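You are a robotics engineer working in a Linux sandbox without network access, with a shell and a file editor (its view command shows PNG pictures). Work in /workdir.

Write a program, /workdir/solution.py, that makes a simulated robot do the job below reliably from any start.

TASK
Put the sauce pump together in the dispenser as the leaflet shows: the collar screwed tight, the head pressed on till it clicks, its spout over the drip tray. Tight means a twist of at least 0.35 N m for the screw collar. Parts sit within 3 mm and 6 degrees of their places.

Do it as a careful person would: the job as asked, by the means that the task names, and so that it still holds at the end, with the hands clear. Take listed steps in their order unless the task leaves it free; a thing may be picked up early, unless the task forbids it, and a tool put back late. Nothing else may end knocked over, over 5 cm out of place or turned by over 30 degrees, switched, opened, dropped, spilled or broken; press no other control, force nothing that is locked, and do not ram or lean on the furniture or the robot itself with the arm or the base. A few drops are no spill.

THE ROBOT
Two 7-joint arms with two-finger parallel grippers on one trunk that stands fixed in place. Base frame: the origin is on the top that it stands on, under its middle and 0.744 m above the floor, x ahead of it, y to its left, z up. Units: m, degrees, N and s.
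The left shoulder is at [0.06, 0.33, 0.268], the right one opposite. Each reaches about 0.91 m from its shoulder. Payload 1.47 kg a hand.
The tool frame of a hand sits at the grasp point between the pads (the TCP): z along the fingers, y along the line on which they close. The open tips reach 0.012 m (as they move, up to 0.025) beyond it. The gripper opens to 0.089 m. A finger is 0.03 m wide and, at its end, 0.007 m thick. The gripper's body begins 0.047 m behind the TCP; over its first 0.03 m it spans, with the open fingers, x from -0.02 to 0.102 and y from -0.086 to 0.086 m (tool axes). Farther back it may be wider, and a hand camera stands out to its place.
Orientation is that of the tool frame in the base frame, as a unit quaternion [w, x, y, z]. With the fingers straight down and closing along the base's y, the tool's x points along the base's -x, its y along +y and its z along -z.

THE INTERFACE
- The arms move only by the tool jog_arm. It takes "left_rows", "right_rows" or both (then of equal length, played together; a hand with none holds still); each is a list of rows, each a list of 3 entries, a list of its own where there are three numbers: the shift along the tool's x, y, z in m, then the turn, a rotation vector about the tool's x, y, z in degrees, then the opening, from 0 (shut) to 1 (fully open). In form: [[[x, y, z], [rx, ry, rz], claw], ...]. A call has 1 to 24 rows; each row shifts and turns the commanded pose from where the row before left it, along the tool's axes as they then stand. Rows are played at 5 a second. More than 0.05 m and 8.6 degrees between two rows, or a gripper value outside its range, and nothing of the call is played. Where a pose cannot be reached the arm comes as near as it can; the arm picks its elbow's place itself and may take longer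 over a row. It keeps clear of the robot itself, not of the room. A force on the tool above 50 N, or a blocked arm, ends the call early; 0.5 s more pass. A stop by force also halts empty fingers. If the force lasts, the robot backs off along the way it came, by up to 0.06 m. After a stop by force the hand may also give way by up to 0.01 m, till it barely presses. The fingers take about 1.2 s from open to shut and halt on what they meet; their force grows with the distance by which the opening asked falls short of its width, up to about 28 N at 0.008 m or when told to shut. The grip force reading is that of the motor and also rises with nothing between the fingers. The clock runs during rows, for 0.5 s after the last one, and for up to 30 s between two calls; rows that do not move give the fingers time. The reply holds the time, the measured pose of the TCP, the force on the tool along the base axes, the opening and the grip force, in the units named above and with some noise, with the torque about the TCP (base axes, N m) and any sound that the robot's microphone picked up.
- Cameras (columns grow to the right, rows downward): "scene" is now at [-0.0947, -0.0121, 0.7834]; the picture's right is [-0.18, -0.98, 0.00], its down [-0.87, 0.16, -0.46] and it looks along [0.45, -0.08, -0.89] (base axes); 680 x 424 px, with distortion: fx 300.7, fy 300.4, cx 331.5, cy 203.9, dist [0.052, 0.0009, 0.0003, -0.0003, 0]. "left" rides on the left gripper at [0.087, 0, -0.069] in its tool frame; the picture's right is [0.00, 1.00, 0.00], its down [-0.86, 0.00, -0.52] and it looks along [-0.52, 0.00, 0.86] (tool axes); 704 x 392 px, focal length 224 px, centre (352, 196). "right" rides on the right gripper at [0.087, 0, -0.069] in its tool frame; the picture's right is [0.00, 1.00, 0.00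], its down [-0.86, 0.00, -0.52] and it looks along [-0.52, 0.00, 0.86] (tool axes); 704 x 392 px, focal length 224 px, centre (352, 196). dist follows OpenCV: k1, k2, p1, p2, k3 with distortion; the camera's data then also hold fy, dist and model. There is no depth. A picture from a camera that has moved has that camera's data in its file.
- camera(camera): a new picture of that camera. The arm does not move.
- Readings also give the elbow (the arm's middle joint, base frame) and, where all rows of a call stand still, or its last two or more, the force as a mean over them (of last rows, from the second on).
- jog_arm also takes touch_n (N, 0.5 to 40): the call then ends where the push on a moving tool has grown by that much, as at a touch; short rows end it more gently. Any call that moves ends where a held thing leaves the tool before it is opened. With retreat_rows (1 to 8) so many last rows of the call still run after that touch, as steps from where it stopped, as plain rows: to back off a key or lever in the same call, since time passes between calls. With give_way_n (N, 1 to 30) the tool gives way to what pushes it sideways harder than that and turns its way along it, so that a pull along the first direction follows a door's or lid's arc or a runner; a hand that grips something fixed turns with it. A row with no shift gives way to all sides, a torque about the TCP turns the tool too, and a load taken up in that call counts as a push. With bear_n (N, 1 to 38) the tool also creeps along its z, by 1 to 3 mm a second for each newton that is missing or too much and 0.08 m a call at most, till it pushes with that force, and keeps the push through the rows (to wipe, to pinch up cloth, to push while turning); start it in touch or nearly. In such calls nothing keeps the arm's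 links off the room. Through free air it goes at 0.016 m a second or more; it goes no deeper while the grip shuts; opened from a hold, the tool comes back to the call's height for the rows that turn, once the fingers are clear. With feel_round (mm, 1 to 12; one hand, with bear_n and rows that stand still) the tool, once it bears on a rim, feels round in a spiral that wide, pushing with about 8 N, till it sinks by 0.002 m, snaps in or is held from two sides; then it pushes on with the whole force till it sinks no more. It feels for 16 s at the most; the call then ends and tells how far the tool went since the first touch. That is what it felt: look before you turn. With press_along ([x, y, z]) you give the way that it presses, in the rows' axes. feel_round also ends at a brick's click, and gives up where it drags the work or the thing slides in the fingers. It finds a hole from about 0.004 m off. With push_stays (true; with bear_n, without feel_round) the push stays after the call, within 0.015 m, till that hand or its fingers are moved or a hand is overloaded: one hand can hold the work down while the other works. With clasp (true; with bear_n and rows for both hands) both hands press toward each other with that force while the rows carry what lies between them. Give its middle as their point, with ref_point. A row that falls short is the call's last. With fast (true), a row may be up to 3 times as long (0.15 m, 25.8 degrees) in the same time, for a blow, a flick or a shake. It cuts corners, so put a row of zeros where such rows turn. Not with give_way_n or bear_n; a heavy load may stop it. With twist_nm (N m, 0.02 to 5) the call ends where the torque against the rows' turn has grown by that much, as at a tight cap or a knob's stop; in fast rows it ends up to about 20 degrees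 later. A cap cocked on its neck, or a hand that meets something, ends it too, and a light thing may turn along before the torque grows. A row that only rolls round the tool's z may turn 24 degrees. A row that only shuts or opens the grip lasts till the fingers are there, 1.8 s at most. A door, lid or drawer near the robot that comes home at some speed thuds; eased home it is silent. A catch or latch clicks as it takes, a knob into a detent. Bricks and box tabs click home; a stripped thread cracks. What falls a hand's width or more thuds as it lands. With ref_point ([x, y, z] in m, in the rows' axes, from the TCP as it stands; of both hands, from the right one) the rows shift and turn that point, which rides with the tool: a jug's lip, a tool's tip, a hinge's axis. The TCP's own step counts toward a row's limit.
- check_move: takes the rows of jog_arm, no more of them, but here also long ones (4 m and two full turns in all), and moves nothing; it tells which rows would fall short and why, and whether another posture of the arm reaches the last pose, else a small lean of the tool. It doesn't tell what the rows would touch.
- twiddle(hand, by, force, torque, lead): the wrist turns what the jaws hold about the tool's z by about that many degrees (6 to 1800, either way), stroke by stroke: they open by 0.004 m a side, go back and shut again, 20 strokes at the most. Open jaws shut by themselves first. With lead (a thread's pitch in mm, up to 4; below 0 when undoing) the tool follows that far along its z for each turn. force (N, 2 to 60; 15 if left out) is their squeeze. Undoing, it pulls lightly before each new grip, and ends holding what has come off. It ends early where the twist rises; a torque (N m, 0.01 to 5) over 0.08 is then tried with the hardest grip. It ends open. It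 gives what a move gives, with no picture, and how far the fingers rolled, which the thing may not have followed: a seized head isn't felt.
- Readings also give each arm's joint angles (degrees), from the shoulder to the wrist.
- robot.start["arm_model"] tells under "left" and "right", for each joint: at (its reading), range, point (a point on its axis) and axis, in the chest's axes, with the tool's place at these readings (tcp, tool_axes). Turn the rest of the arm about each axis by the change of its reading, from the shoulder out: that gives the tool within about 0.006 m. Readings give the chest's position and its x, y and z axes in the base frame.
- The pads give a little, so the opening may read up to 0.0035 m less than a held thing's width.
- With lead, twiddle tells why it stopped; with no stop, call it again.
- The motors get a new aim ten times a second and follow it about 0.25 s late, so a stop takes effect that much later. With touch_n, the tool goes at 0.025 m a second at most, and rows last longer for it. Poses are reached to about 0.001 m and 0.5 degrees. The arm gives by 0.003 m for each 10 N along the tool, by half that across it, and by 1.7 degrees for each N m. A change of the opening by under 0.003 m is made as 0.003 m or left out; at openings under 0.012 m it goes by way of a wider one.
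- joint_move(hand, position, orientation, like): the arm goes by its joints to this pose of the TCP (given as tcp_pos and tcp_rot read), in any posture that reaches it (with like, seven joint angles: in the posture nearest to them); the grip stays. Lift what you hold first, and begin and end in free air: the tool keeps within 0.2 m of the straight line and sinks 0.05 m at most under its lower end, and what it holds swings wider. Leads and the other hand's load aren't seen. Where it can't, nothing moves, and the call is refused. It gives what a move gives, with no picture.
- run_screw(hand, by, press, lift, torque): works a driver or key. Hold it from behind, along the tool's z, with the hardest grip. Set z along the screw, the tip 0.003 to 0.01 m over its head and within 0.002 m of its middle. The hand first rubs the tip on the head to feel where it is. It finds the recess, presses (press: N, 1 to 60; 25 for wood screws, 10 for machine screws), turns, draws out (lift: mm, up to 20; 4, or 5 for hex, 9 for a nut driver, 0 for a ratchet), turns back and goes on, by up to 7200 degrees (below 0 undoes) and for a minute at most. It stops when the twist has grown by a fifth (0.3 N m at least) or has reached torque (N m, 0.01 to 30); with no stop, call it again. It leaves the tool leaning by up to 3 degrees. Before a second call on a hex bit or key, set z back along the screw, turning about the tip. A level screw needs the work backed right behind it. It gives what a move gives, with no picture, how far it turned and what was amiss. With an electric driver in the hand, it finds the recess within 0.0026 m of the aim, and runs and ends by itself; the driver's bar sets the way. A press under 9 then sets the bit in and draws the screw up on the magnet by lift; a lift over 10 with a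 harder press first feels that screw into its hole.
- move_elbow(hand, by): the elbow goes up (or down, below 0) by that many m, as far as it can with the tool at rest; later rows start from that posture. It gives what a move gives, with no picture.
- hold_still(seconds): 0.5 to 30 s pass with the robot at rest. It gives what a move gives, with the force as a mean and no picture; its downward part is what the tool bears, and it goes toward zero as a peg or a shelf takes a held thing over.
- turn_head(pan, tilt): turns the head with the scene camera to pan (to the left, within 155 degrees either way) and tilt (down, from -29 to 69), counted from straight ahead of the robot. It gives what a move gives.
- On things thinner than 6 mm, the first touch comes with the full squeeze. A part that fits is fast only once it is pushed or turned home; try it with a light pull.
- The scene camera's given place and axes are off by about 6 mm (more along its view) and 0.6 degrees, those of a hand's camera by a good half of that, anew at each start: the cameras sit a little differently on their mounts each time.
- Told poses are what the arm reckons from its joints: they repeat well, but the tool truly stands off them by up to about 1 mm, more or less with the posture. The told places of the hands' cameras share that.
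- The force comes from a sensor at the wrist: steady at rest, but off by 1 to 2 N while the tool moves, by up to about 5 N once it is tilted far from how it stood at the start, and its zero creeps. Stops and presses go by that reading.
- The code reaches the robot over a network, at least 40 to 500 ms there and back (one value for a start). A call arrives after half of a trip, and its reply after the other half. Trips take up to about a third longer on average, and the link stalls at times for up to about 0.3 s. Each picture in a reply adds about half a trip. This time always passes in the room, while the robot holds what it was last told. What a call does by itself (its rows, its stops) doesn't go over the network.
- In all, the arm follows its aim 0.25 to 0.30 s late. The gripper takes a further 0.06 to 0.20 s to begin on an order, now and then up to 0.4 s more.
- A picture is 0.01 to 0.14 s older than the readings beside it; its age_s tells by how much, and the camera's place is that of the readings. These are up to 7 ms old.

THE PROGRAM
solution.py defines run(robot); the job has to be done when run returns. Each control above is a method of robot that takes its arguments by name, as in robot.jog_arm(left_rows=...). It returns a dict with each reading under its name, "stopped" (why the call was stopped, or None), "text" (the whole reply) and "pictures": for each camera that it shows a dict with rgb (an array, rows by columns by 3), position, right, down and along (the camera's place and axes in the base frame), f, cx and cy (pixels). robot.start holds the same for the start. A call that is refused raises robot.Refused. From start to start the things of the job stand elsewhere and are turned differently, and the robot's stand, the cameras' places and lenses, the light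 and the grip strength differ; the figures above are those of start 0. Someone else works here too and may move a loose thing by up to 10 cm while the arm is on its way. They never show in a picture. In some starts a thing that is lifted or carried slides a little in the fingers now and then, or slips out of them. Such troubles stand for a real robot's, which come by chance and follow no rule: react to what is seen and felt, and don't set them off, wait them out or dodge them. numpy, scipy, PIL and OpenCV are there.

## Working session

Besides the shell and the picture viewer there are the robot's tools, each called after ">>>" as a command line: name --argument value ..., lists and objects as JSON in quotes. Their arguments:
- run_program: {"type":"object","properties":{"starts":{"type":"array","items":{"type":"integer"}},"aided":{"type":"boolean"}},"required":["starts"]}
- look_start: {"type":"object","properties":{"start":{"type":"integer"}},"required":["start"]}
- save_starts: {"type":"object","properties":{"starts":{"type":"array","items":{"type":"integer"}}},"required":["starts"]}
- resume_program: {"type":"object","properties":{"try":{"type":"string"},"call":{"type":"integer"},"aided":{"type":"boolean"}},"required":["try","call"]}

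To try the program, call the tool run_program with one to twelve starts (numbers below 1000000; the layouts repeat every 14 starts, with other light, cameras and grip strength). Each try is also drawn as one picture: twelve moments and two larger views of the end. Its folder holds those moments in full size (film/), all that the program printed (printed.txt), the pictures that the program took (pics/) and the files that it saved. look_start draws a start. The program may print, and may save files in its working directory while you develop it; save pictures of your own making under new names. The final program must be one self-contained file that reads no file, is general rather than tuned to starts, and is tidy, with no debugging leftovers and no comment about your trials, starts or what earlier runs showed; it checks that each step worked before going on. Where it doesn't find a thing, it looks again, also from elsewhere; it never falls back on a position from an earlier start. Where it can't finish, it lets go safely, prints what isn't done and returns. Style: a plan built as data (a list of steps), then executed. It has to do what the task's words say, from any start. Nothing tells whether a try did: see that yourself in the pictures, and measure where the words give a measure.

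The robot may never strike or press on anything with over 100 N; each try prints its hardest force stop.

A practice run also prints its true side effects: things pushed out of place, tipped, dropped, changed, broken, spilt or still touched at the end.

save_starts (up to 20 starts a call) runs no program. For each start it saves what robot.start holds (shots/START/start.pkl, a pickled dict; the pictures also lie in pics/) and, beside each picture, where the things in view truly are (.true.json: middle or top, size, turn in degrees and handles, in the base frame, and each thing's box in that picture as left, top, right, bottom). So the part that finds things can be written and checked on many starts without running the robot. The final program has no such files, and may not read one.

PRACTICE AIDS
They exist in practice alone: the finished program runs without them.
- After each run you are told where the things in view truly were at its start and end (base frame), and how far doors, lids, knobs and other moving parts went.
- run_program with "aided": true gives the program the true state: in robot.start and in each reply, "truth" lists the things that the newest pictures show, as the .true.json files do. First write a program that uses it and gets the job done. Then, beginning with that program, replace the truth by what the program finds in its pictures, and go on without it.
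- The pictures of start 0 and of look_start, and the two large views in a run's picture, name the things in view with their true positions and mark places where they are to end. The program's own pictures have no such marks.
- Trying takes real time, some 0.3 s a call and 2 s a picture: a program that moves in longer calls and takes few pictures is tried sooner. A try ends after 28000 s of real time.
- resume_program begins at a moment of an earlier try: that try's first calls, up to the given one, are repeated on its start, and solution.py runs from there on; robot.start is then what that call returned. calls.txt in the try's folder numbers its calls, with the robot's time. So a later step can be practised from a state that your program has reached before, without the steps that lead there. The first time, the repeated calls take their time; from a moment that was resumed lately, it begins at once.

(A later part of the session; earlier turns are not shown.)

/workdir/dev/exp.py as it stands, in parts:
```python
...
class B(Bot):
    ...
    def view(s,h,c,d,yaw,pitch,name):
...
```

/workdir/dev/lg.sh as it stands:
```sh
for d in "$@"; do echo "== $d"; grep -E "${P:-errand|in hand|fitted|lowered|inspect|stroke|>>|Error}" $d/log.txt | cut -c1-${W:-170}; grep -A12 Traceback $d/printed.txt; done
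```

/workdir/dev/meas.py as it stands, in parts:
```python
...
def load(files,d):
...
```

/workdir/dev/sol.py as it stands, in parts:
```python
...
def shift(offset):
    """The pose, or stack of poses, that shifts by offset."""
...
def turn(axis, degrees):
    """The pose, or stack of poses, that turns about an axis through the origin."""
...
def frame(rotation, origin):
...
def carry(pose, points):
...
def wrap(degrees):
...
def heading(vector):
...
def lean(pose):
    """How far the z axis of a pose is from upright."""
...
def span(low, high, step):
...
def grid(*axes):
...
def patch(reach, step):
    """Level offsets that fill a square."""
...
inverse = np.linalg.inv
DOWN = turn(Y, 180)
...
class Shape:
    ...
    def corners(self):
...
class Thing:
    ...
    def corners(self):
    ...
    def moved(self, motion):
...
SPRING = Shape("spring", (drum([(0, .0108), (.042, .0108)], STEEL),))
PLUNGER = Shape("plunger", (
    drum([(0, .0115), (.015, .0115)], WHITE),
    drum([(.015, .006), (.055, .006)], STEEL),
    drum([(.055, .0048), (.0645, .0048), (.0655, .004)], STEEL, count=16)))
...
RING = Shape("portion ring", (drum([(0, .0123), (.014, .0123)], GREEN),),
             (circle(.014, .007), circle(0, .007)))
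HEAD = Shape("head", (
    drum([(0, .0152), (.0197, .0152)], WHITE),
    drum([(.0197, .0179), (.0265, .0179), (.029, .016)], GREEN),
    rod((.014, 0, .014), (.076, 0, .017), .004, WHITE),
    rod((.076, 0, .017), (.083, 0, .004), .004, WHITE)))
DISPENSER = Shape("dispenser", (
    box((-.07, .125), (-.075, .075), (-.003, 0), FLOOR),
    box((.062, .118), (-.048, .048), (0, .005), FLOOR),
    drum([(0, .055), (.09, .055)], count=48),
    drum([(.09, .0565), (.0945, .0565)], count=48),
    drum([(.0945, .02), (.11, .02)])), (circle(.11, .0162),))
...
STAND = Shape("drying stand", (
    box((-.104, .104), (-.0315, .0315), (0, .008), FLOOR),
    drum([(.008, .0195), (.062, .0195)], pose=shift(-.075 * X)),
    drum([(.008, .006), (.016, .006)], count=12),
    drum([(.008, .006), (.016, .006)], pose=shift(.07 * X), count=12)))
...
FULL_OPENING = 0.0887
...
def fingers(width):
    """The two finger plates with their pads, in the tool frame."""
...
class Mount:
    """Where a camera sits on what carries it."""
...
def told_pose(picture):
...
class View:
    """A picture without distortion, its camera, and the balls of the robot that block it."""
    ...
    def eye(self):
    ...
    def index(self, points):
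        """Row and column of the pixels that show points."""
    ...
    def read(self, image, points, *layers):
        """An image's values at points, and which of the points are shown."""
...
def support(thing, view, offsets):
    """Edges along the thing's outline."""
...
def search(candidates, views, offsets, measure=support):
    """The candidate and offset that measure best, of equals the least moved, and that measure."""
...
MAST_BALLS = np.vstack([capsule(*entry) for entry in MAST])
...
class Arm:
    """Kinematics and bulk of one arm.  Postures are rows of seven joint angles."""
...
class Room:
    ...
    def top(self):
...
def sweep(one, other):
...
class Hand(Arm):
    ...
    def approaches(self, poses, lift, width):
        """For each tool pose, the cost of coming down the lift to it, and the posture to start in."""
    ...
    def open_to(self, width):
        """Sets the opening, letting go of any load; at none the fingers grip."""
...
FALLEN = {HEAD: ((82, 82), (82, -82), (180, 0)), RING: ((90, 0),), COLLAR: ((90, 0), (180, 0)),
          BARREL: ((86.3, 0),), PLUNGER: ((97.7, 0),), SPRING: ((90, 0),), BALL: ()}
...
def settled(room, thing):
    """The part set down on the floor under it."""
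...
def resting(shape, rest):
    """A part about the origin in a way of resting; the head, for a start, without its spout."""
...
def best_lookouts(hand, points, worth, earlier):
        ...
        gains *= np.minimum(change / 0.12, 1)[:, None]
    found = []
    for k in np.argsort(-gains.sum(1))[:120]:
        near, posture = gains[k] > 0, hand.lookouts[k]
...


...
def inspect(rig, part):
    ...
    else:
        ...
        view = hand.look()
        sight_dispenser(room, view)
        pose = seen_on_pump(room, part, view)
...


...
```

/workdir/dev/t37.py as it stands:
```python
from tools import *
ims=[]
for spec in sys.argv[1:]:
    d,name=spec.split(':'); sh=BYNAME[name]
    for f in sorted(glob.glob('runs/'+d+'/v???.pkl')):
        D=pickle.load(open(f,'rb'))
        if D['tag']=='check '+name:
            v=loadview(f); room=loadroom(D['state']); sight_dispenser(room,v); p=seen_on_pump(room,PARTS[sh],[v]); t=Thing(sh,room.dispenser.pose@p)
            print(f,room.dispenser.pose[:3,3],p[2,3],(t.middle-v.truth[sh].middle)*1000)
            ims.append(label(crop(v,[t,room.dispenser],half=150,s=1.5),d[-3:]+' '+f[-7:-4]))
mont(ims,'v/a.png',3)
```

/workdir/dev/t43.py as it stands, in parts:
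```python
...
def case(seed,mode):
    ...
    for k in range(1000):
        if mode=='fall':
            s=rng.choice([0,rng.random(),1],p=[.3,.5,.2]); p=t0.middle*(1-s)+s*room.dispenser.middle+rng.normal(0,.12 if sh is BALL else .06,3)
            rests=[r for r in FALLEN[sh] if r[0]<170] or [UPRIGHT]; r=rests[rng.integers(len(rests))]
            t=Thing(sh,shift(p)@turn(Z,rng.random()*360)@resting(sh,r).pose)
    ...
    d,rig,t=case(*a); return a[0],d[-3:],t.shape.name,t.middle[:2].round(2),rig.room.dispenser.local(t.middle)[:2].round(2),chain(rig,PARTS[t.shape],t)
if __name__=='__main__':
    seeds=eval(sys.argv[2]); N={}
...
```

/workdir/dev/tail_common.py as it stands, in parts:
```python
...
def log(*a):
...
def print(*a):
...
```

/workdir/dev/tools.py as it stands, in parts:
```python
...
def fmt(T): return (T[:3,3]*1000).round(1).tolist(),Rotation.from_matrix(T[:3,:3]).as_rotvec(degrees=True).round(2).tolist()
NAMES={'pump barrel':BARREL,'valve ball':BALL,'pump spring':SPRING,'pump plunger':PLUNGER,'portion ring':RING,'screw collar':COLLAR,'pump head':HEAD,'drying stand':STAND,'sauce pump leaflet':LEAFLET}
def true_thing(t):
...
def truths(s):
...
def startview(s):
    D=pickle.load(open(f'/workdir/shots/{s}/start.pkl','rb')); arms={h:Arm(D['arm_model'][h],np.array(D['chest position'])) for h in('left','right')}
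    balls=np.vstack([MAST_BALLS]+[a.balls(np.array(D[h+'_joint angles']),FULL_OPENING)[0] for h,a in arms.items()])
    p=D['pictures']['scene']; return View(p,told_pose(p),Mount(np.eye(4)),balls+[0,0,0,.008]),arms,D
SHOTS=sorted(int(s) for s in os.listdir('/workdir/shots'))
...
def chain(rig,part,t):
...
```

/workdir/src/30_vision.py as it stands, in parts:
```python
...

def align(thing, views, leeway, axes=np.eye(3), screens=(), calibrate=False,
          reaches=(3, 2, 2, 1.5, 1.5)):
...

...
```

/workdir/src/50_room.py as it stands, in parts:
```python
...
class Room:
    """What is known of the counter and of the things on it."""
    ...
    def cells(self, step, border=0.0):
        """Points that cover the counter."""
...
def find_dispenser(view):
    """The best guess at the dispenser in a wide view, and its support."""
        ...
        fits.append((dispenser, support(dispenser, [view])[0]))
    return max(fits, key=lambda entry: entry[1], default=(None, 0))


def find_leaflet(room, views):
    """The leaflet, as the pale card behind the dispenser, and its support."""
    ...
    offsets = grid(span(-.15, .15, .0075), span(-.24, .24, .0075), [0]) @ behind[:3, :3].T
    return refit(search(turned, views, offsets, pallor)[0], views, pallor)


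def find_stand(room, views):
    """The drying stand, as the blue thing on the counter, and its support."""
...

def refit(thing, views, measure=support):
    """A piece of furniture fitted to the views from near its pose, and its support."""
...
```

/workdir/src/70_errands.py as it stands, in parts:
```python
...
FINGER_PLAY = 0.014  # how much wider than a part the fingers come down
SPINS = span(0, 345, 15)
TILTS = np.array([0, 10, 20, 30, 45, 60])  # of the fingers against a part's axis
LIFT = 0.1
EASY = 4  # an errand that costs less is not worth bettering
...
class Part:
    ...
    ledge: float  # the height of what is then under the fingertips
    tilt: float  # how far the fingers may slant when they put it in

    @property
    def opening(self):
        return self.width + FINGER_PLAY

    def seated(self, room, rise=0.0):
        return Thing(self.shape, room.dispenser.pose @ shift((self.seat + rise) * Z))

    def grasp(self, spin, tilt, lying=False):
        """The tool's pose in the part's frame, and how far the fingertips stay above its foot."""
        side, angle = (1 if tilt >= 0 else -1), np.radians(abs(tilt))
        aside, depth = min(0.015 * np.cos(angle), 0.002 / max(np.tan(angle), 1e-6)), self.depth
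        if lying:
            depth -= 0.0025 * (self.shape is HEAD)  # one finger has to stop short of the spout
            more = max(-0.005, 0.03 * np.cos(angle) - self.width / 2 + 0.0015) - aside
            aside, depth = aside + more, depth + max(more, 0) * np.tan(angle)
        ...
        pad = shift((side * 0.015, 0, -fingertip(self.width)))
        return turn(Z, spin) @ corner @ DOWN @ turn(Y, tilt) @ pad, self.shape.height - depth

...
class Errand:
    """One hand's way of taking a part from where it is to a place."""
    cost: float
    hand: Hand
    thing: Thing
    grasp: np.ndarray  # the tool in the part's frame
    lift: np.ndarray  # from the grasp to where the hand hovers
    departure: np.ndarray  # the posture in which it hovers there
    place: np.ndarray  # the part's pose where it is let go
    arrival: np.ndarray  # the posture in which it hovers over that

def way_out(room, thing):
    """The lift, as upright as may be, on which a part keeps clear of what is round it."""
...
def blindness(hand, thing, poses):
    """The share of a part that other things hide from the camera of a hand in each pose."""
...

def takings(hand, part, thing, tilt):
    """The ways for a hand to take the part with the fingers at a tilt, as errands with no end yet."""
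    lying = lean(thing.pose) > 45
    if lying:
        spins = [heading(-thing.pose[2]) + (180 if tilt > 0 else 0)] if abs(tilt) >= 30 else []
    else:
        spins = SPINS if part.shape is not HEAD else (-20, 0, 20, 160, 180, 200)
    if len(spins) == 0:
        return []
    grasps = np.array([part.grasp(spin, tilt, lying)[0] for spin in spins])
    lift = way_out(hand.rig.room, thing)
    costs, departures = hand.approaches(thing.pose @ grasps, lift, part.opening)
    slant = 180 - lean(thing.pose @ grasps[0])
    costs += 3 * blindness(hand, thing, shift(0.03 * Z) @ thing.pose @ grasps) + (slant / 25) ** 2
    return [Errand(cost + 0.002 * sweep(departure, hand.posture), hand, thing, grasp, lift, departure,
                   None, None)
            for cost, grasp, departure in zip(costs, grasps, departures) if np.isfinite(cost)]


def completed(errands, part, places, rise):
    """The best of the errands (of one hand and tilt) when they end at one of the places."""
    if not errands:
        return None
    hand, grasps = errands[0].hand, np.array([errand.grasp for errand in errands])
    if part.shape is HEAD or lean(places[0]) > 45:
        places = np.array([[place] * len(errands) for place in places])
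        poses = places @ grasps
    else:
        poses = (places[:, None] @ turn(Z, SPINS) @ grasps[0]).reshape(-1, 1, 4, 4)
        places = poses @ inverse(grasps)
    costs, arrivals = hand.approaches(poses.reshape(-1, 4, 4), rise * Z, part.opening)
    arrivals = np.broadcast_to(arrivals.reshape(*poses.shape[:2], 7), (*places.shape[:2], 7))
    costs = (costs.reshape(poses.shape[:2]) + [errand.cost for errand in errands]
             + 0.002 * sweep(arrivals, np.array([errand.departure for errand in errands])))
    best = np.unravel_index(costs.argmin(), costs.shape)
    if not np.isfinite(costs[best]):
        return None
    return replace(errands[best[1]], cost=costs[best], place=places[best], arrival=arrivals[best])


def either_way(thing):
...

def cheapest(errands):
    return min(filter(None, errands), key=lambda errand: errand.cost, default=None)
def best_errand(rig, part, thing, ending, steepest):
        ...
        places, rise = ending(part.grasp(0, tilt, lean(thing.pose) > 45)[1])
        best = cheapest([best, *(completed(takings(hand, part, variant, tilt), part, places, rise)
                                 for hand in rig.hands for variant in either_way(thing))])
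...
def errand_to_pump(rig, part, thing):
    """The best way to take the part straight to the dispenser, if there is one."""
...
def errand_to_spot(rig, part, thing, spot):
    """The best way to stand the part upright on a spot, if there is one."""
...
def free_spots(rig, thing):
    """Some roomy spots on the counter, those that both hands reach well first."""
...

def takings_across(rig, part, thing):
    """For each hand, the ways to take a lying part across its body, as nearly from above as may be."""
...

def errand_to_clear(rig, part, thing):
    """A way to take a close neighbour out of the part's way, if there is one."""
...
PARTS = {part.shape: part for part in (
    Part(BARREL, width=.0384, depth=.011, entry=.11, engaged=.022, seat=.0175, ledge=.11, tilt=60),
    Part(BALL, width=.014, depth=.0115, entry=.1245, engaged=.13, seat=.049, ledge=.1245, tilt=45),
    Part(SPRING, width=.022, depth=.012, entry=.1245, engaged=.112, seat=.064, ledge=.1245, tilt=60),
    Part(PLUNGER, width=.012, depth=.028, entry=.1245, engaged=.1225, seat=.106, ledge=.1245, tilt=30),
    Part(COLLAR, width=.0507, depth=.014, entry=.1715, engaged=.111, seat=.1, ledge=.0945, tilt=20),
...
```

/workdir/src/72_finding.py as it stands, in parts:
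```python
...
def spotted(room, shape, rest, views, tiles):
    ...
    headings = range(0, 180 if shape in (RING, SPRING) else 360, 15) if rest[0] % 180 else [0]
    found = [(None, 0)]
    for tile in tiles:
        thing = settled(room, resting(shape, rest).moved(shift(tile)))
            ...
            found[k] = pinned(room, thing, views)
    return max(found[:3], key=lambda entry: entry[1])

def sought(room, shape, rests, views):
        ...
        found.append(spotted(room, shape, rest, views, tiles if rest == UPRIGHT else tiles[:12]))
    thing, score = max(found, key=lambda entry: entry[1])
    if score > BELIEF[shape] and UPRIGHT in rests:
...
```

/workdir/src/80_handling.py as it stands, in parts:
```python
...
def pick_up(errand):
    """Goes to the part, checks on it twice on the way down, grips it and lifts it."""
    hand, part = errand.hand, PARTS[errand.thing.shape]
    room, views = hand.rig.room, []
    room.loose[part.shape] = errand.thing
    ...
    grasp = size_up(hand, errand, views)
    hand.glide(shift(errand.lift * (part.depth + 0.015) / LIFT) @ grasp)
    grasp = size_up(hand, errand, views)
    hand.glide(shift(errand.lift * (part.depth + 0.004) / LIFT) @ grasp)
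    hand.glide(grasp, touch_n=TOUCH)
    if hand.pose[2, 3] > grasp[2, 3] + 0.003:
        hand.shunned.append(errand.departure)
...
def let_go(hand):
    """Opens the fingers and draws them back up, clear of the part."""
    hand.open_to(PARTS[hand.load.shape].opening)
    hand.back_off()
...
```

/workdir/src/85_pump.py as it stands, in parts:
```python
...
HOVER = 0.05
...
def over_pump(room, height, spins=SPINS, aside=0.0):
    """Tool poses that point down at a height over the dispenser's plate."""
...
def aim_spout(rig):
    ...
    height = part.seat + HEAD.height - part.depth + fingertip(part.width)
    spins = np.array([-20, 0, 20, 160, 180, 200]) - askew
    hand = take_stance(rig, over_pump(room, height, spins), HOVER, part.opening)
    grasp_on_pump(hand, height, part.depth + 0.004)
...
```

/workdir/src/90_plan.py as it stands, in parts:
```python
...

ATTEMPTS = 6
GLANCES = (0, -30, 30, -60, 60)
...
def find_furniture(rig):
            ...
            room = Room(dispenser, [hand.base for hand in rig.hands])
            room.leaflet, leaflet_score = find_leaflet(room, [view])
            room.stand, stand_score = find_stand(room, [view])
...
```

View /workdir/v/a.png

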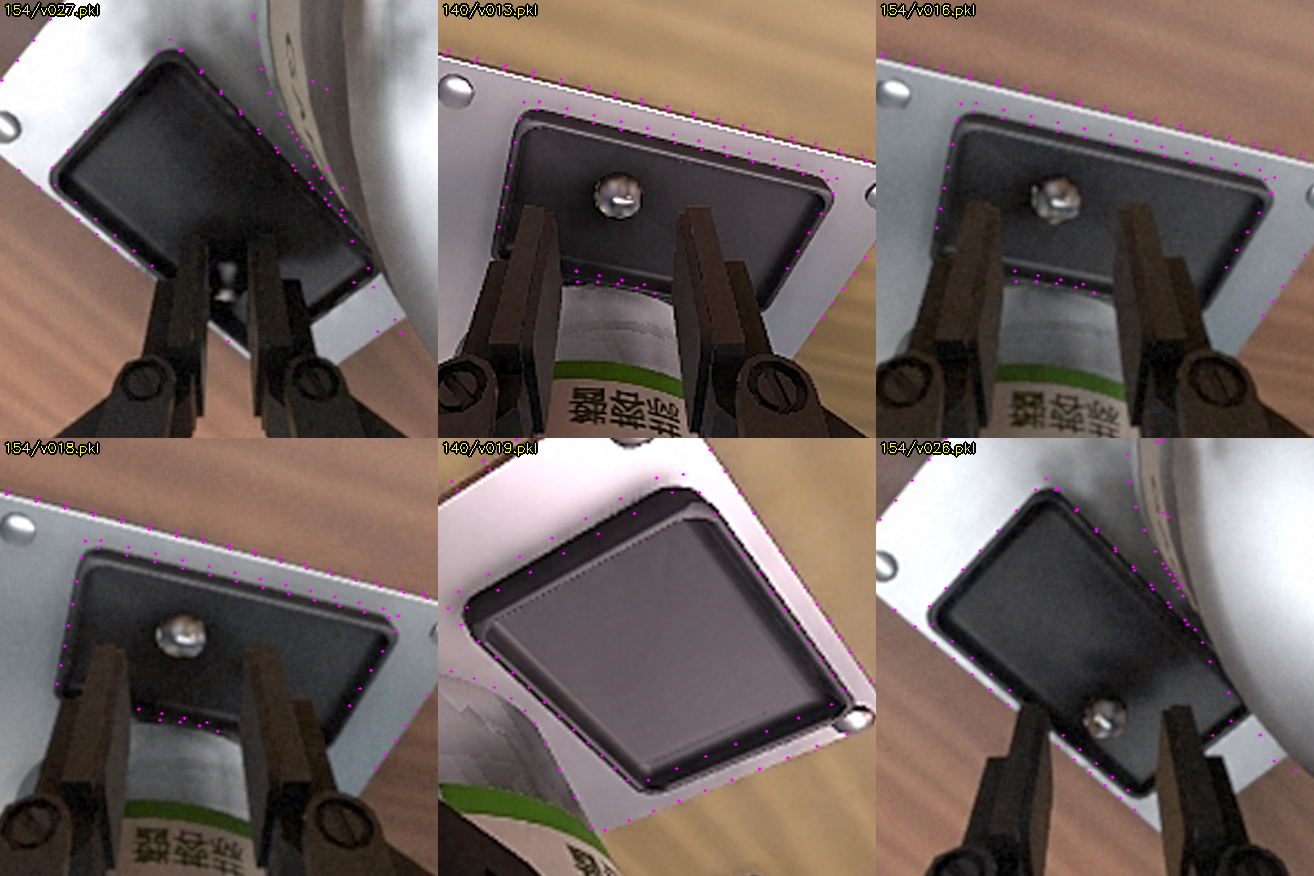

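```bash
cd /workdir && cp -r src /tmp/src_before_flip && python - <<'E'
p='src/70_errands.py'; s=open(p).read()
s=s.replace('''    tilt: float  # how far the fingers may slant when they put it in

    @property
    def opening(self):
        return self.width + FINGER_PLAY
''','''    tilt: float  # how far the fingers may slant when they put it in
    by_foot: bool = False  # whether it is held by its foot rather than by its top

    @property
    def opening(self):
        return self.width + FINGER_PLAY

    @property
    def inverted(self):
        return replace(self, by_foot=True, width=np.ptp(self.shape.solids[0].corners[:, 0]))

    @property
    def end(self):
        """The frame, in the part's own, in which the end that is held is the top."""
        return shift(self.shape.height * Z) @ turn(X, 180) if self.by_foot else np.eye(4)
''')
s=s.replace("return turn(Z, spin) @ corner @ DOWN @ turn(Y, tilt) @ pad, self.shape.height - depth",
 '''return self.end @ turn(Z, spin) @ corner @ DOWN @ turn(Y, tilt) @ pad, self.shape.height - depth

    def grasps(self, pose, tilt):
        """The grasps at a tilt in which the fingers close level on the part in a pose."""
        pose = pose @ self.end
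        if abs(lean(pose) - abs(tilt)) > 70:
            spins = []
        elif lean(pose) > 45:
            spins = [heading(-pose[2]) + (180 if tilt > 0 else 0)]
        elif self.shape is HEAD:
            spins = ALONG_SPOUT if self.by_foot and tilt else ACROSS_SPOUT
        else:
            spins = SPINS
        lying = lean(pose) > 45 or (self.by_foot and tilt != 0)  # now, or where it is set down
        return np.array([self.grasp(spin, tilt, lying)[0] for spin in spins])''')
s=s.replace("TILTS = np.array","ACROSS_SPOUT, ALONG_SPOUT = np.array([-20, 0, 20, 160, 180, 200]), (-98, -82, 82, 98)\nTILTS = np.array")
s=s.replace("    hand: Hand\n    thing: Thing\n","    hand: Hand\n    part: Part\n    thing: Thing\n")
a=s.index("def takings("); b=s.index("def cheapest")
s=s[:a]+'''def takings(hand, part, thing, tilt):
    """The ways for a hand to take the part with the fingers at a tilt, as errands with no end yet."""
    grasps = part.grasps(thing.pose, tilt)
    if len(grasps) == 0:
        return []
    lift = way_out(hand.rig.room, thing)
    costs, departures = hand.approaches(thing.pose @ grasps, lift, part.opening)
    slant = 180 - lean(thing.pose @ grasps[0])
    costs += 3 * blindness(hand, thing, shift(0.03 * Z) @ thing.pose @ grasps) + (slant / 25) ** 2
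    costs += 0.002 * sweep(departures, hand.posture)
    return [Errand(cost, hand, part, thing, grasp, lift, departure)
            for cost, grasp, departure in zip(costs, grasps, departures) if np.isfinite(cost)]


def completed(errands, places, rise):
    """The best of one hand's errands when they end at one of the places."""
    if not errands:
        return None
    hand, part = errands[0].hand, errands[0].part
    if part.shape is not HEAD:
        places = (places[:, None] @ turn(Z, SPINS)).reshape(-1, 4, 4)
    poses = places[:, None] @ np.array([errand.grasp for errand in errands])
    where, which = np.nonzero((abs(poses[..., 2, 1]) < 0.1) & (poses[..., 2, 2] < 0))
    _, first, alike = np.unique(poses[where, which].round(4) + 0.0, True, True, axis=0)
    if len(first) == 0:
        return None
    costs, arrivals = hand.approaches(poses[where, which][first], rise * Z, part.opening)
    costs, arrivals = costs[alike.ravel()], arrivals[alike.ravel()]
    costs += np.array([errand.cost for errand in errands])[which]
    costs += 0.002 * sweep(arrivals, np.array([errand.departure for errand in errands])[which])
    best = costs.argmin()
    if not np.isfinite(costs[best]):
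        return None
    return replace(errands[which[best]], cost=costs[best], place=places[where[best]], arrival=arrivals[best])


def either_way(thing):
    """The thing; if it lies and its ends are alike, also the same thing end for end."""
    if lean(thing.pose) < 45 or thing.shape not in (SPRING, RING):
        return [thing]
    return [thing, Thing(thing.shape, thing.pose @ PARTS[thing.shape].inverted.end)]


'''+s[b:]
s=s.replace("    place: np.ndarray  #","    place: np.ndarray = None  #").replace("    arrival: np.ndarray  #","    arrival: np.ndarray = None  #")
s=s.replace("completed(takings(hand, part, variant, tilt), part, places, rise)","completed(takings(hand, part, variant, tilt), places, rise)")
a=s.index("def takings_across"); b=s.index("def errand_to_clear")
s=s[:a]+'''def ways_to_take(rig, parts, thing, tilts):
    """For each hand, its ways to take the thing by any of the holds, at the tilts to either side."""
    holds = list(itertools.product(parts, either_way(thing), {*tilts, *np.negative(tilts)}))
    return [[errand for hold in holds for errand in takings(hand, *hold)] for hand in rig.hands]


def ways_to_lay(rig, part, thing):
    """Ways to take a fallen part, the plainest first, each with the part as it is to rest after."""
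    if lean(thing.pose) > 135:
        sides = [Thing(part.shape, frame(resting(part.shape, rest).pose[:3, :3], thing.middle))
                 for rest in FALLEN[part.shape][:-1]]
        yield ways_to_take(rig, [part.inverted], thing, (30, 45, 60)), sides
        yield ways_to_take(rig, [part.inverted], thing, [0]), [thing]
    elif lean(thing.pose) > 45:
        depths = span(part.depth, 0.036, 0.006) if part.shape in (SPRING, PLUNGER) else [part.depth]
        for tilts in ([90], (75, 105), (60, 120)):
            yield ways_to_take(rig, [replace(part, depth=depth) for depth in depths], thing, tilts), [thing]


def onward_errand(rig, part, thing, spot):
    """The next step toward the dispenser for a fallen part on a spot, if there is one."""
    if lean(thing.pose) > 135:
        return cheapest(itertools.chain(*ways_to_take(rig, [part.inverted], thing, [45])))
    return errand_to_pump(rig, part, thing) or errand_to_spot(rig, part, thing, spot)


def errand_to_lay(rig, part, thing):
    """A way to lay a fallen part down where it is easier to take, if there is one."""
    for ways, rests in ways_to_lay(rig, part, thing):
        best = None
        for spot, rest, angle in itertools.product(free_spots(rig, thing), rests, range(0, 360, 72)):
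            laid = settled(rig.room, rest.moved(shift(spot) @ turn(Z, angle) @ shift(-rest.middle)))
            errand = cheapest(completed(way, laid.pose[None], LIFT) for way in ways)
            onward = errand and onward_errand(rig, part, laid, spot)
            if onward:
                best = cheapest([best, replace(errand, cost=errand.cost + onward.cost)])
                if best.cost < cheapest(itertools.chain(*ways)).cost + 2 * EASY:
                    break
        if best:
            return best
    return None


'''+s[b:]
open(p,'w').write(s)

p='src/80_handling.py'; s=open(p).read()
s=s.replace("hand, part = errand.hand, PARTS[errand.thing.shape]\n    room, views = hand.rig.room, []","""hand, part = errand.hand, errand.part
    room, views = hand.rig.room, []
    tips = carry(errand.thing.pose @ errand.grasp, fingers(part.opening).corners)
    depth = errand.thing.corners[:, 2].max() - tips[:, 2].min()""")
s=s.replace("(part.depth + 0.015)","(depth + 0.015)").replace("(part.depth + 0.004)","(depth + 0.004)").replace("grasp[2, 3] + 0.003:","grasp[2, 3] + 0.006:")
s=s.replace("hand.open_to(PARTS[hand.load.shape].opening)","hand.open_to(hand.errand.part.opening)")
open(p,'w').write(s)
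p='src/85_pump.py'; s=open(p).read()
s=s.replace("""    spins = np.array([-20, 0, 20, 160, 180, 200]) - askew
    hand = take_stance(rig, over_pump(room, height, spins), HOVER, part.opening)""","""    hand = take_stance(rig, over_pump(room, height, ACROSS_SPOUT - askew), HOVER, part.opening)""")
open(p,'w').write(s)
p='src/90_plan.py'; s=open(p).read()
s=s.replace("ATTEMPTS = 6","ATTEMPTS = 10")
open(p,'w').write(s)
p='dev/t43.py'; s=open(p).read()
s=s.replace("if mode=='fall':","if mode in('fall','flip'):").replace("if r[0]<170]","if (r[0]<170)==(mode=='fall')]")
open(p,'w').write(s)
E
time OMP_NUM_THREADS=1 timeout 560 python dev/t43.py flip "[7*k+j for k in range(10) for j in (4,6)]" v | cut -c1-260
```

```text
4 154 collar [ 0.35 -0.18] [-0.01  0.11] ['collar l c8.1 tilt150 lean90 5s', 'collar l c5.7 tilt45 lean0 8s', 'pump l c2.5 tilt0 lean0 1s']
6 149 head [0.14 0.02] [-0.01  0.16] ['head l c6.0 tilt180 lean180 2s', 'head l c10.4 tilt135 lean82 4s', 'head l c3.7 tilt60 lean0 2s', 'pump r c1.7 tilt0 lean0 0s']
11 141 collar [ 0.22 -0.08] [ 0.04 -0.14] ['collar r c6.7 tilt150 lean90 3s', 'collar l c3.9 tilt60 lean0 2s', 'pump l c2.3 tilt0 lean0 1s']
13 160 head [0.34 0.21] [ 0.06 -0.05] ['NONE 2s']
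18 160 collar [ 0.39 -0.05] [-0.18  0.05] ['collar l c8.1 tilt135 lean90 2s', 'collar l c3.7 tilt60 lean0 1s', 'pump r c2.2 tilt0 lean0 1s']
20 160 head [0.08 0.15] [0.16 0.21] ['head l c8.7 tilt135 lean82 12s', 'head l c3.7 tilt45 lean0 1s', 'pump r c1.3 tilt0 lean0 0s']
25 150 collar [ 0.52 -0.24] [-0.1   0.26] ['collar r c10.0 tilt135 lean90 3s', 'collar r c7.8 tilt30 lean0 5s', 'pump r c2.6 tilt0 lean0 0s']
27 138 head [ 0.1  -0.66] [0.08 0.39] ['head r c9.1 tilt135 lean82 6s', 'head l c4.0 tilt45 lean0 3s', 'pump l c1.9 tilt0 lean0 0s']
32 160 collar [ 0.26 -0.03] [-0.09  0.15] ['collar l c9.7 tilt135 lean90 2s', 'collar l c8.0 tilt30 lean0 7s', 'pump l c2.6 tilt0 lean0 0s']
34 138 head [ 0.19 -0.67] [-0.02  0.4 ] ['head r c7.1 tilt135 lean82 7s', 'head l c2.4 tilt60 lean0 1s', 'pump l c3.6 tilt0 lean0 0s']
39 162 collar [ 0.7  -0.35] [0.25 0.16] ['collar r c10.3 tilt135 lean90 2s', 'collar l c5.3 tilt45 lean0 8s', 'pump r c2.2 tilt0 lean0 1s']
41 153 head [ 0.42 -0.37] [0.07 0.31] ['head r c10.0 tilt135 lean82 7s', 'head l c3.9 tilt45 lean0 1s', 'pump l c1.2 tilt0 lean0 0s']
46 150 collar [ 0.44 -0.3 ] [-0.01  0.26] ['collar r c5.8 tilt150 lean90 6s', 'collar r c3.9 tilt60 lean0 1s', 'pump l c2.2 tilt0 lean0 1s']
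48 141 head [ 0.51 -0.2 ] [-0.14  0.12] ['head r c9.0 tilt135 lean82 4s', 'head l c4.0 tilt45 lean0 2s', 'pump l c1.4 tilt0 lean0 0s']
53 154 collar [ 0.29 -0.25] [0.06 0.16] ['collar r c8.8 tilt150 lean90 5s', 'collar l c5.2 tilt45 lean0 7s', 'pump l c2.6 tilt0 lean0 1s']
55 162 head [ 0.87 -0.22] [0.11 0.31] ['head r c10.7 tilt135 lean82 3s', 'head r c3.8 tilt45 lean0 2s', 'pump r c1.3 tilt0 lean0 0s']
60 143 collar [ 0.25 -0.47] [0.3  0.03] ['collar r c10.5 tilt150 lean90 2s', 'collar r c8.1 tilt30 lean0 7s', 'pump r c2.6 tilt0 lean0 0s']
62 149 head [0.18 0.06] [-0.02  0.11] ['head l c11.8 tilt120 lean82 11s', 'head l c2.9 tilt60 lean0 1s', 'pump l c2.1 tilt0 lean0 0s']
67 154 collar [ 0.4 -0.3] [-0.04  0.24] ['collar r c9.9 tilt135 lean90 3s', 'collar l c5.2 tilt45 lean0 7s', 'pump l c2.3 tilt0 lean0 1s']
69 138 head [ 0.14 -0.68] [0.03 0.41] ['head r c9.1 tilt135 lean82 4s', 'head l c4.0 tilt45 lean0 3s', 'pump l c1.9 tilt0 lean0 0s']
collar 3333333333
head 4033333333
real	1m29.425s
user	2m48.775s
sys	0m0.867s
```

>>> save_starts --starts '[219,220,221,222,223,224,225,226,227,228,229,230,231,232,233,234,235,236,237,238]'

```text
shots/219: start.pkl, pics/000_scene.true.json, pics/000_right.true.json, pics/000_left.true.json
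shots/220: start.pkl, pics/000_scene.true.json, pics/000_right.true.json, pics/000_left.true.json
shots/221: start.pkl, pics/000_scene.true.json, pics/000_right.true.json, pics/000_left.true.json
shots/222: start.pkl, pics/000_scene.true.json, pics/000_right.true.json, pics/000_left.true.json
shots/223: start.pkl, pics/000_scene.true.json, pics/000_right.true.json, pics/000_left.true.json
shots/224: start.pkl, pics/000_scene.true.json, pics/000_right.true.json, pics/000_left.true.json
shots/225: start.pkl, pics/000_scene.true.json, pics/000_right.true.json, pics/000_left.true.json
shots/226: start.pkl, pics/000_scene.true.json, pics/000_right.true.json, pics/000_left.true.json
shots/227: start.pkl, pics/000_scene.true.json, pics/000_right.true.json, pics/000_left.true.json
shots/228: start.pkl, pics/000_scene.true.json, pics/000_right.true.json, pics/000_left.true.json
shots/229: start.pkl, pics/000_scene.true.json, pics/000_right.true.json, pics/000_left.true.json
shots/230: start.pkl, pics/000_scene.true.json, pics/000_right.true.json, pics/000_left.true.json
start 231: the simulator could not run this start; take another
shots/232: start.pkl, pics/000_scene.true.json, pics/000_right.true.json, pics/000_left.true.json
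shots/233: start.pkl, pics/000_scene.true.json, pics/000_right.true.json, pics/000_left.true.json
shots/234: start.pkl, pics/000_scene.true.json, pics/000_right.true.json, pics/000_left.true.json
shots/235: start.pkl, pics/000_scene.true.json, pics/000_right.true.json, pics/000_left.true.json
shots/236: start.pkl, pics/000_scene.true.json, pics/000_right.true.json, pics/000_left.true.json
shots/237: start.pkl, pics/000_scene.true.json, pics/000_right.true.json, pics/000_left.true.json
shots/238: start.pkl, pics/000_scene.true.json, pics/000_right.true.json, pics/000_left.true.json
```

```bash
cd /workdir && python - <<'E'
p='src/50_room.py'; s=open(p).read()
a=s.index("def find_stand"); b=s.index("def refit")
s=s[:a]+'''def find_stand(room, view):
    """The drying stand, sought where the counter is bluest, and its support."""
    red, _, blue = np.moveaxis(np.log(view.tone + 0.1), 2, 0)
    places = room.cells(0.01, border=0.03) + 0.011 * Z
    blueness, shown = view.read(1.5 * blue - red, places[:, None] + patch(0.02, 0.01))
    blueness = np.where(shown, blueness, np.median(blueness[shown]))
    blueness = np.quantile(blueness, 0.3, axis=1)
    fits = []
    for _ in range(4):
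        middle = np.r_[places[blueness.argmax(), :2], room.top]
        blueness[np.linalg.norm(places - middle, axis=1) < 0.09] = -np.inf
        turned = [Thing(STAND, shift(middle) @ turn(Z, angle)) for angle in range(0, 360, 4)]
        fits.append(refit(search(turned, [view], patch(0.1, 0.004))[0], [view]))
    return max(fits, key=lambda entry: entry[1])


'''+s[b:]
s=s.replace("def find_leaflet(room, views):","def find_leaflet(room, view):").replace("return refit(search(turned, views, offsets, pallor)[0], views, pallor)","return refit(search(turned, [view], offsets, pallor)[0], [view], pallor)")
open(p,'w').write(s)
p='src/90_plan.py'; s=open(p).read()
s=s.replace("(room, [view])","(room, view)")
open(p,'w').write(s)
E
cat > dev/t44.py <<'E'
# furniture finding on all saved starts and on the first pictures of runs
from tools import *
from multiprocessing import Pool
cv2.setNumThreads(1)
def getview(s):
    if s in SHOTS: return startview(s)[:2]
    d=glob.glob('runs/*_start%d/start.pkl'%s); d=sorted(d)[0]; D=pickle.load(open(d,'rb')); arms={h:Arm(D['arm_model'][h],np.array(D['chest position'])) for h in('left','right')}
    balls=np.vstack([MAST_BALLS[MAST_BALLS[:,2]<.6]]+[a.balls(np.array(D[h+'_joint angles']),FULL_OPENING)[0] for h,a in arms.items()])
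    p=D['pictures']['scene']; p['rgb']=cv2.imread(d.replace('start.pkl','pics/000_scene.png'))[:,:,::-1].copy(); return View(p,told_pose(p),Mount(np.eye(4)),balls+[0,0,0,.008]),arms
def job(s):
    v,arms=getview(s); f='/tmp/disp%d.pkl'%s
    if not os.path.exists(f): d,a=find_dispenser(v); pickle.dump((d.pose,a),open(f,'wb'))
    P,a=pickle.load(open(f,'rb')); room=Room(Thing(DISPENSER,P),[h.base for h in arms.values()]); T=truths(s if s in SHOTS else s%14)
    l,b=find_leaflet(room,v); t0=time.time(); t,c=find_stand(room,v)
    return s,a,b,c,np.linalg.norm((l.middle-T['leaflet'].middle)[:2])*1000,np.linalg.norm((t.corners-T['drying stand'].corners)[:,:2],axis=1).max()*1000 if 'drying stand' in T else -1,time.time()-t0,*(inverse(P)@t.pose)[:2,3]*1000,heading((inverse(P)@t.pose)[:3,0]),*P[:2,3]*1000,heading(P[:3,0])
if __name__=='__main__':
    S=sorted(set(SHOTS)|{int(d.split('_start')[1].split('/')[0]) for d in glob.glob('runs/02[2349]*/start.pkl')+glob.glob('runs/03*/start.pkl')},key=lambda s:(s%14,s))
    R=np.array(Pool(2).map(job,S,1)); np.set_printoptions(precision=2); print(len(R),'time',R[:,6].mean())
    for k in (1,2,3): print('lowest',np.sort(R[:,k])[:6],R[np.argsort(R[:,k])[:6],0])
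    for L in range(14):
        Q=R[R[:,0]%14==L]; m=np.median(Q,0); bad=(Q[:,4]>30)|(abs(Q-m)[:,[7,8,10,11]].max(1)>25)|(abs(wrap(Q-m))[:,[9,12]].max(1)>7)
        for q in Q[bad]: print(L,q,m[7:])
E
time OMP_NUM_THREADS=1 python dev/t44.py
```

```text
Still running in the background as job /tmp/bash_jobs.1000/91ab313f7f7f (pid 4928).[ WARN:0@22.855] global loadsave.cpp:275 findDecoder imread_('runs/022_start112/pics/000_scene.png'): can't open/read file: check file path/integrity
[ WARN:0@112.433] global loadsave.cpp:275 findDecoder imread_('runs/022_start113/pics/000_scene.png'): can't open/read file: check file path/integrity
[ WARN:0@180.423] global loadsave.cpp:275 findDecoder imread_('runs/022_start114/pics/000_scene.png'): can't open/read file: check file path/integrity
[ WARN:0@246.074] global loadsave.cpp:275 findDecoder imread_('runs/022_start115/pics/000_scene.png'): can't open/read file: check file path/integrity
[ WARN:0@385.741] global loadsave.cpp:275 findDecoder imread_('runs/022_start117/pics/000_scene.png'): can't open/read file: check file path/integrity
[ WARN:0@481.153] global loadsave.cpp:275 findDecoder imread_('runs/022_start118/pics/000_scene.png'): can't open/read file: check file path/integrity
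```

```bash
cd /workdir && kill -- -$(cat /tmp/bash_jobs.1000/91ab313f7f7f/pid); df -h /workdir | tail -1; sed -i "s|glob.glob('runs/02\[2349\]\*/start.pkl')+glob.glob('runs/03\*/start.pkl')|glob.glob('runs/02[2349]*/pics/000_scene.png')+glob.glob('runs/03*/pics/000_scene.png')|; s|d=sorted(d)\[0\]|d=[x for x in sorted(d) if os.path.exists(x.replace('start.pkl','pics/000_scene.png'))][0]|" dev/t44.py && (time OMP_NUM_THREADS=1 timeout 575 python dev/t44.py)
```

```text
/dev/vda        252G  3.8G   78G   5% /
real	9m35.014s
user	0m0.527s
sys	0m0.085s
```

```bash
cd /workdir && pkill -f t44.py; ls /tmp/disp*.pkl | wc -l; OMP_NUM_THREADS=1 python - <<'E'
import sys; sys.path.insert(0,'dev')
from t44 import *
for s in (173,0):
    t=time.time(); print(np.array(job(s)).round(2),time.time()-t)
E
```

```text
54
[ 173.      0.51    0.51    0.48   10.13   -1.     18.67   33.31 -240.21   89.68  526.09  142.53  104.26] 21.74016547203064
[   0.      0.53    0.6     0.45   12.03    4.65   18.78   34.73 -245.72   89.97  308.29  -84.23 -165.46] 21.370511054992676
```

```bash
cd /workdir && python - <<'E'
p='src/50_room.py'; s=open(p).read()
a=s.index("def find_stand"); b=s.index("def refit")
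s=s[:a]+'''def find_stand(room, view):
    """The drying stand, sought where the counter is bluest, and its support."""
    red, _, blue = np.moveaxis(np.log(view.tone + 0.1), 2, 0)
    places = room.cells(0.01, border=0.03)
    blueness, shown = view.read(1.5 * blue - red, places[:, None] + patch(0.02, 0.01) + 0.008 * Z)
    blueness = np.quantile(np.where(shown, blueness, np.median(blueness[shown])), 0.3, axis=1)
    offsets, fits = grid(span(-.1, .1, .004), span(-.024, .024, .004), [0]), []
    for _ in range(4):
        place = places[blueness.argmax()]
        blueness[np.linalg.norm(places - place, axis=1) < 0.09] = -np.inf
        stand, _ = likeliest(search([Thing(STAND, shift(place) @ turned)], [view], carry(turned, offsets))
                             for turned in turn(Z, span(0, 356, 4)))
        fits.append(refit(stand, [view]))
    return likeliest(fits)


'''+s[b:]
s=s.replace("return max(fits, key=lambda entry: entry[1], default=(None, 0))","return likeliest(fits)")
open(p,'w').write(s)
p='src/30_vision.py'; s=open(p).read()
s=s.replace('''def align(thing''','''def likeliest(findings):
    """Of pairs of a thing and its measure, the one that measures best."""
    return max(findings, key=lambda finding: finding[1], default=(None, 0))


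def align(thing''')
open(p,'w').write(s)
p='src/72_finding.py'; s=open(p).read()
s=s.replace("max(found[:3], key=lambda entry: entry[1])","likeliest(found[:3])").replace("""    found = [(None, 0)]
    for rest in rests:""","""    found = []
    for rest in rests:""").replace("max(found, key=lambda entry: entry[1])","likeliest(found)")
open(p,'w').write(s)
E
OMP_NUM_THREADS=1 python dev/t44.py > /tmp/t44.out 2>&1; cat /tmp/t44.out
```

```text
102 time 4.9644249373791265
lowest [0.39 0.4  0.41 0.41 0.41 0.43] [ 152.   16.  225.  142.   26. 1006.]
lowest [0.35 0.35 0.38 0.38 0.38 0.39] [ 24. 226.  22. 220. 221. 137.]
lowest [0.33 0.35 0.35 0.35 0.36 0.37] [237. 223. 212. 209.  27. 142.]
2 [ 156.      0.47    0.4     0.38   39.54   16.28    5.01   35.33 -249.58   90.26  377.92 -215.84 -135.69] [  34.83 -247.9    90.25  365.35 -219.72 -135.7 ]
```

```bash
cd /workdir && cat > dev/t45.py <<'E'
import glob,re,sys,numpy as np
K={}
for f in glob.glob('runs/0*/log.txt'):
    if int(f[5:8])<int(sys.argv[1]): continue
    L=open(f).read().split('\n'); tag=f[5:8]+':'+f.split('start')[1][:-8]
    fl=[l for l in L if l.startswith('furniture') and len(l.split())==3]
    for l in fl: K.setdefault('leaflet',[]).append((float(l.split()[1]),tag)); K.setdefault('stand',[]).append((float(l.split()[2]),tag))
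    for l in L:
        m=re.match(r'\s+calibrate .*\[([\d.]+)\s*\]$',l)
        if m: K.setdefault('calib',[]).append((float(m[1]),tag))
        m=re.match(r'\s+(inspect|review) ([a-z ]+) (-?[\d.]+)',l)
        if m: K.setdefault(m[1]+' '+m[2],[]).append((float(m[3]),tag))
for k,v in sorted(K.items()): v.sort(); print(k,len(v),'med %.2f'%v[len(v)//2][0],' '.join('%.2f(%s)'%x for x in v[:6]))
E
python dev/t45.py 23
```

```text
calib 186 med 0.59 0.48(029:149) 0.50(023:135) 0.53(029:162) 0.53(029:152) 0.53(024:144) 0.54(024:140)
inspect ball 28 med 0.50 0.27(024:148) 0.34(024:144) 0.34(030:172) 0.36(023:135) 0.37(029:150) 0.37(030:169)
inspect barrel 30 med 0.50 0.45(029:147) 0.46(024:143) 0.47(023:137) 0.47(029:152) 0.48(023:132) 0.48(023:133)
inspect collar 52 med 0.41 0.33(029:160) 0.36(029:147) 0.37(024:145) 0.37(024:148) 0.37(029:160) 0.38(023:133)
inspect head 41 med 0.46 0.23(029:153) 0.33(029:153) 0.35(024:144) 0.36(024:142) 0.36(024:144) 0.36(029:156)
inspect plunger 25 med 0.37 0.30(024:140) 0.31(024:145) 0.31(029:149) 0.31(030:171) 0.32(023:135) 0.33(023:139)
inspect portion ring 22 med 0.41 0.37(029:162) 0.38(023:136) 0.38(029:150) 0.39(023:138) 0.39(029:160) 0.40(024:140)
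inspect spring 43 med 0.39 0.08(023:132) 0.09(023:132) 0.10(023:132) 0.10(023:132) 0.11(023:132) 0.11(023:132)
leaflet 31 med 0.44 0.34(023:135) 0.34(024:140) 0.36(029:160) 0.36(024:141) 0.38(023:134) 0.39(023:139)
review ball 101 med 0.55 0.13(029:154) 0.16(029:154) 0.20(029:154) 0.23(029:154) 0.23(029:154) 0.27(029:154)
review barrel 67 med 0.49 0.20(023:134) 0.20(023:134) 0.21(023:134) 0.21(023:134) 0.21(023:134) 0.34(024:142)
review collar 82 med 0.55 0.03(029:150) 0.08(023:137) 0.08(029:153) 0.13(030:169) 0.33(023:137) 0.42(024:144)
review head 83 med 0.50 0.00(023:136) 0.00(023:139) 0.07(030:152) 0.24(029:153) 0.26(023:139) 0.28(024:148)
review plunger 97 med 0.44 0.29(030:169) 0.31(030:169) 0.31(030:172) 0.32(030:172) 0.34(030:172) 0.35(030:171)
review portion ring 87 med 0.57 0.00(029:162) 0.35(029:147) 0.43(030:171) 0.46(024:148) 0.48(024:143) 0.48(030:152)
review spring 95 med 0.58 0.28(024:148) 0.34(029:154) 0.35(024:148) 0.39(029:154) 0.41(029:151) 0.41(029:154)
stand 31 med 0.50 0.25(023:132) 0.37(029:160) 0.44(029:149) 0.46(029:151) 0.47(024:146) 0.47(023:135)
```

```bash
cd /workdir && P="inspect head|review head|HEARD|push .* None|>>" W=150 bash dev/lg.sh runs/029_start153 | tail -12; P="review (head|collar) 0.[01]|sought head" bash dev/lg.sh runs/030_start152; sed -i 's/PARTS\[sh\],\[v\])/PARTS[sh],v)/' dev/t37.py; python dev/t37.py 029_start153:head 024_start140:plunger 029_start160:collar
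```

```text
   push [ 0.2 -0.2 -6. ] 0.0043 of 0.0101 [-0.2  0.2  3.3] [0.06 0.01 0.  ] [-0.5 -0.5] 0.5 None 
   push [ 0.1 -0.1 -8. ] 0.0042 of 0.0101 [-0.5  0.9  6.1] [0.01 0.01 0.  ] [ 0.  -1.1] 0.6 None 
   push [ -0.1   0.3 -10. ] 0.0042 of 0.0101 [-0.7  1.4  9.1] [ 0.03  0.03 -0.01] [ 0.1 -1.1] 0.7 None 
   push [ -0.4   0.8 -12. ] 0.0045 of 0.0101 [-0.7  2.6 12.5] [ 0.12 -0.01  0.01] [-0.2 -0.9] 0.7 None 
   push [ -0.7   1.9 -14. ] 0.0047 of 0.0101 [-1.4  2.4 14.9] [0.08 0.02 0.  ] [-0.3 -0.6] 0.9 None 
   push [ -1.2   2.8 -16. ] 0.0046 of 0.0101 [-1.1  1.6 17. ] [0.04 0.02 0.  ] [-0.6 -0.1] 1.2 None 
   push [ -1.7   3.5 -18. ] 0.0047 of 0.0101 [-1.3  2.  20.1] [0.08 0.05 0.  ] [-0.6 -0.1] 1.3 None 
   push [ -2.2   4.3 -20. ] 0.0048 of 0.0101 [-0.9  2.7 22.7] [ 0.12  0.04 -0.01] [-0.8  0. ] 1.5 None 
   HEARD snap
   push [ -2.6   5.4 -22. ] 0.0089 of 0.0101 [-1.8  2.8 19.9] [ 0.15  0.06 -0.01] [-1.8  2.2] 1.2 None 
   inspect head 0.5 ([0.0, -0.0, 1.0], [0.0, -0.0, -0.0]) ('err', [0.7, 0.2, -0.8], 'lean 0.0/2', 'yaw 0')
>> The pump is put together.
== runs/030_start152
   sought head 0 0.16 [ 0.2304 -0.452   0.0076]
   sought head 179 0.13 [ 0.2283 -0.4704  0.0076]
   sought head 0 0.52 [ 0.1651 -0.7081  0.0077]
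   review head 0.07 [-2.1 -0.8 -0.7] ('err', [-1.8, -1.6, -2.0], 'lean 0.0/0', 'yaw -1')
   sought head 0 0.07 [ 0.174  -0.681   0.0067]
   sought head None 0 None
runs/029_start153/v050.pkl [ 0.2657 -0.09   -0.0085] 0.16850000000000004 [-1.2929  4.4013  2.54  ]
runs/029_start153/v051.pkl [ 0.2646 -0.0893 -0.0089] 0.16550000000000006 [-2.4179  5.0836 -0.8906]
runs/029_start153/v053.pkl [ 0.2645 -0.089  -0.0093] 0.161 [ 0.5121  0.4001 -0.7862]
runs/024_start140/v026.pkl [ 0.3085 -0.0799 -0.0025] 0.106 [-0.4686 -0.8846 -0.7244]
runs/029_start160/v038.pkl [ 0.3364  0.1292 -0.0054] 0.10750000000000001 [ 0.3989  0.2198 -0.8591]
runs/029_start160/v039.pkl [ 0.3345  0.1307 -0.0046] 0.10700000000000003 [-1.4759  1.6824 -0.6441]
runs/029_start160/v041.pkl [ 0.3352  0.1286 -0.0056] 0.09950000000000002 [-0.7925 -0.3655 -2.0964]
```

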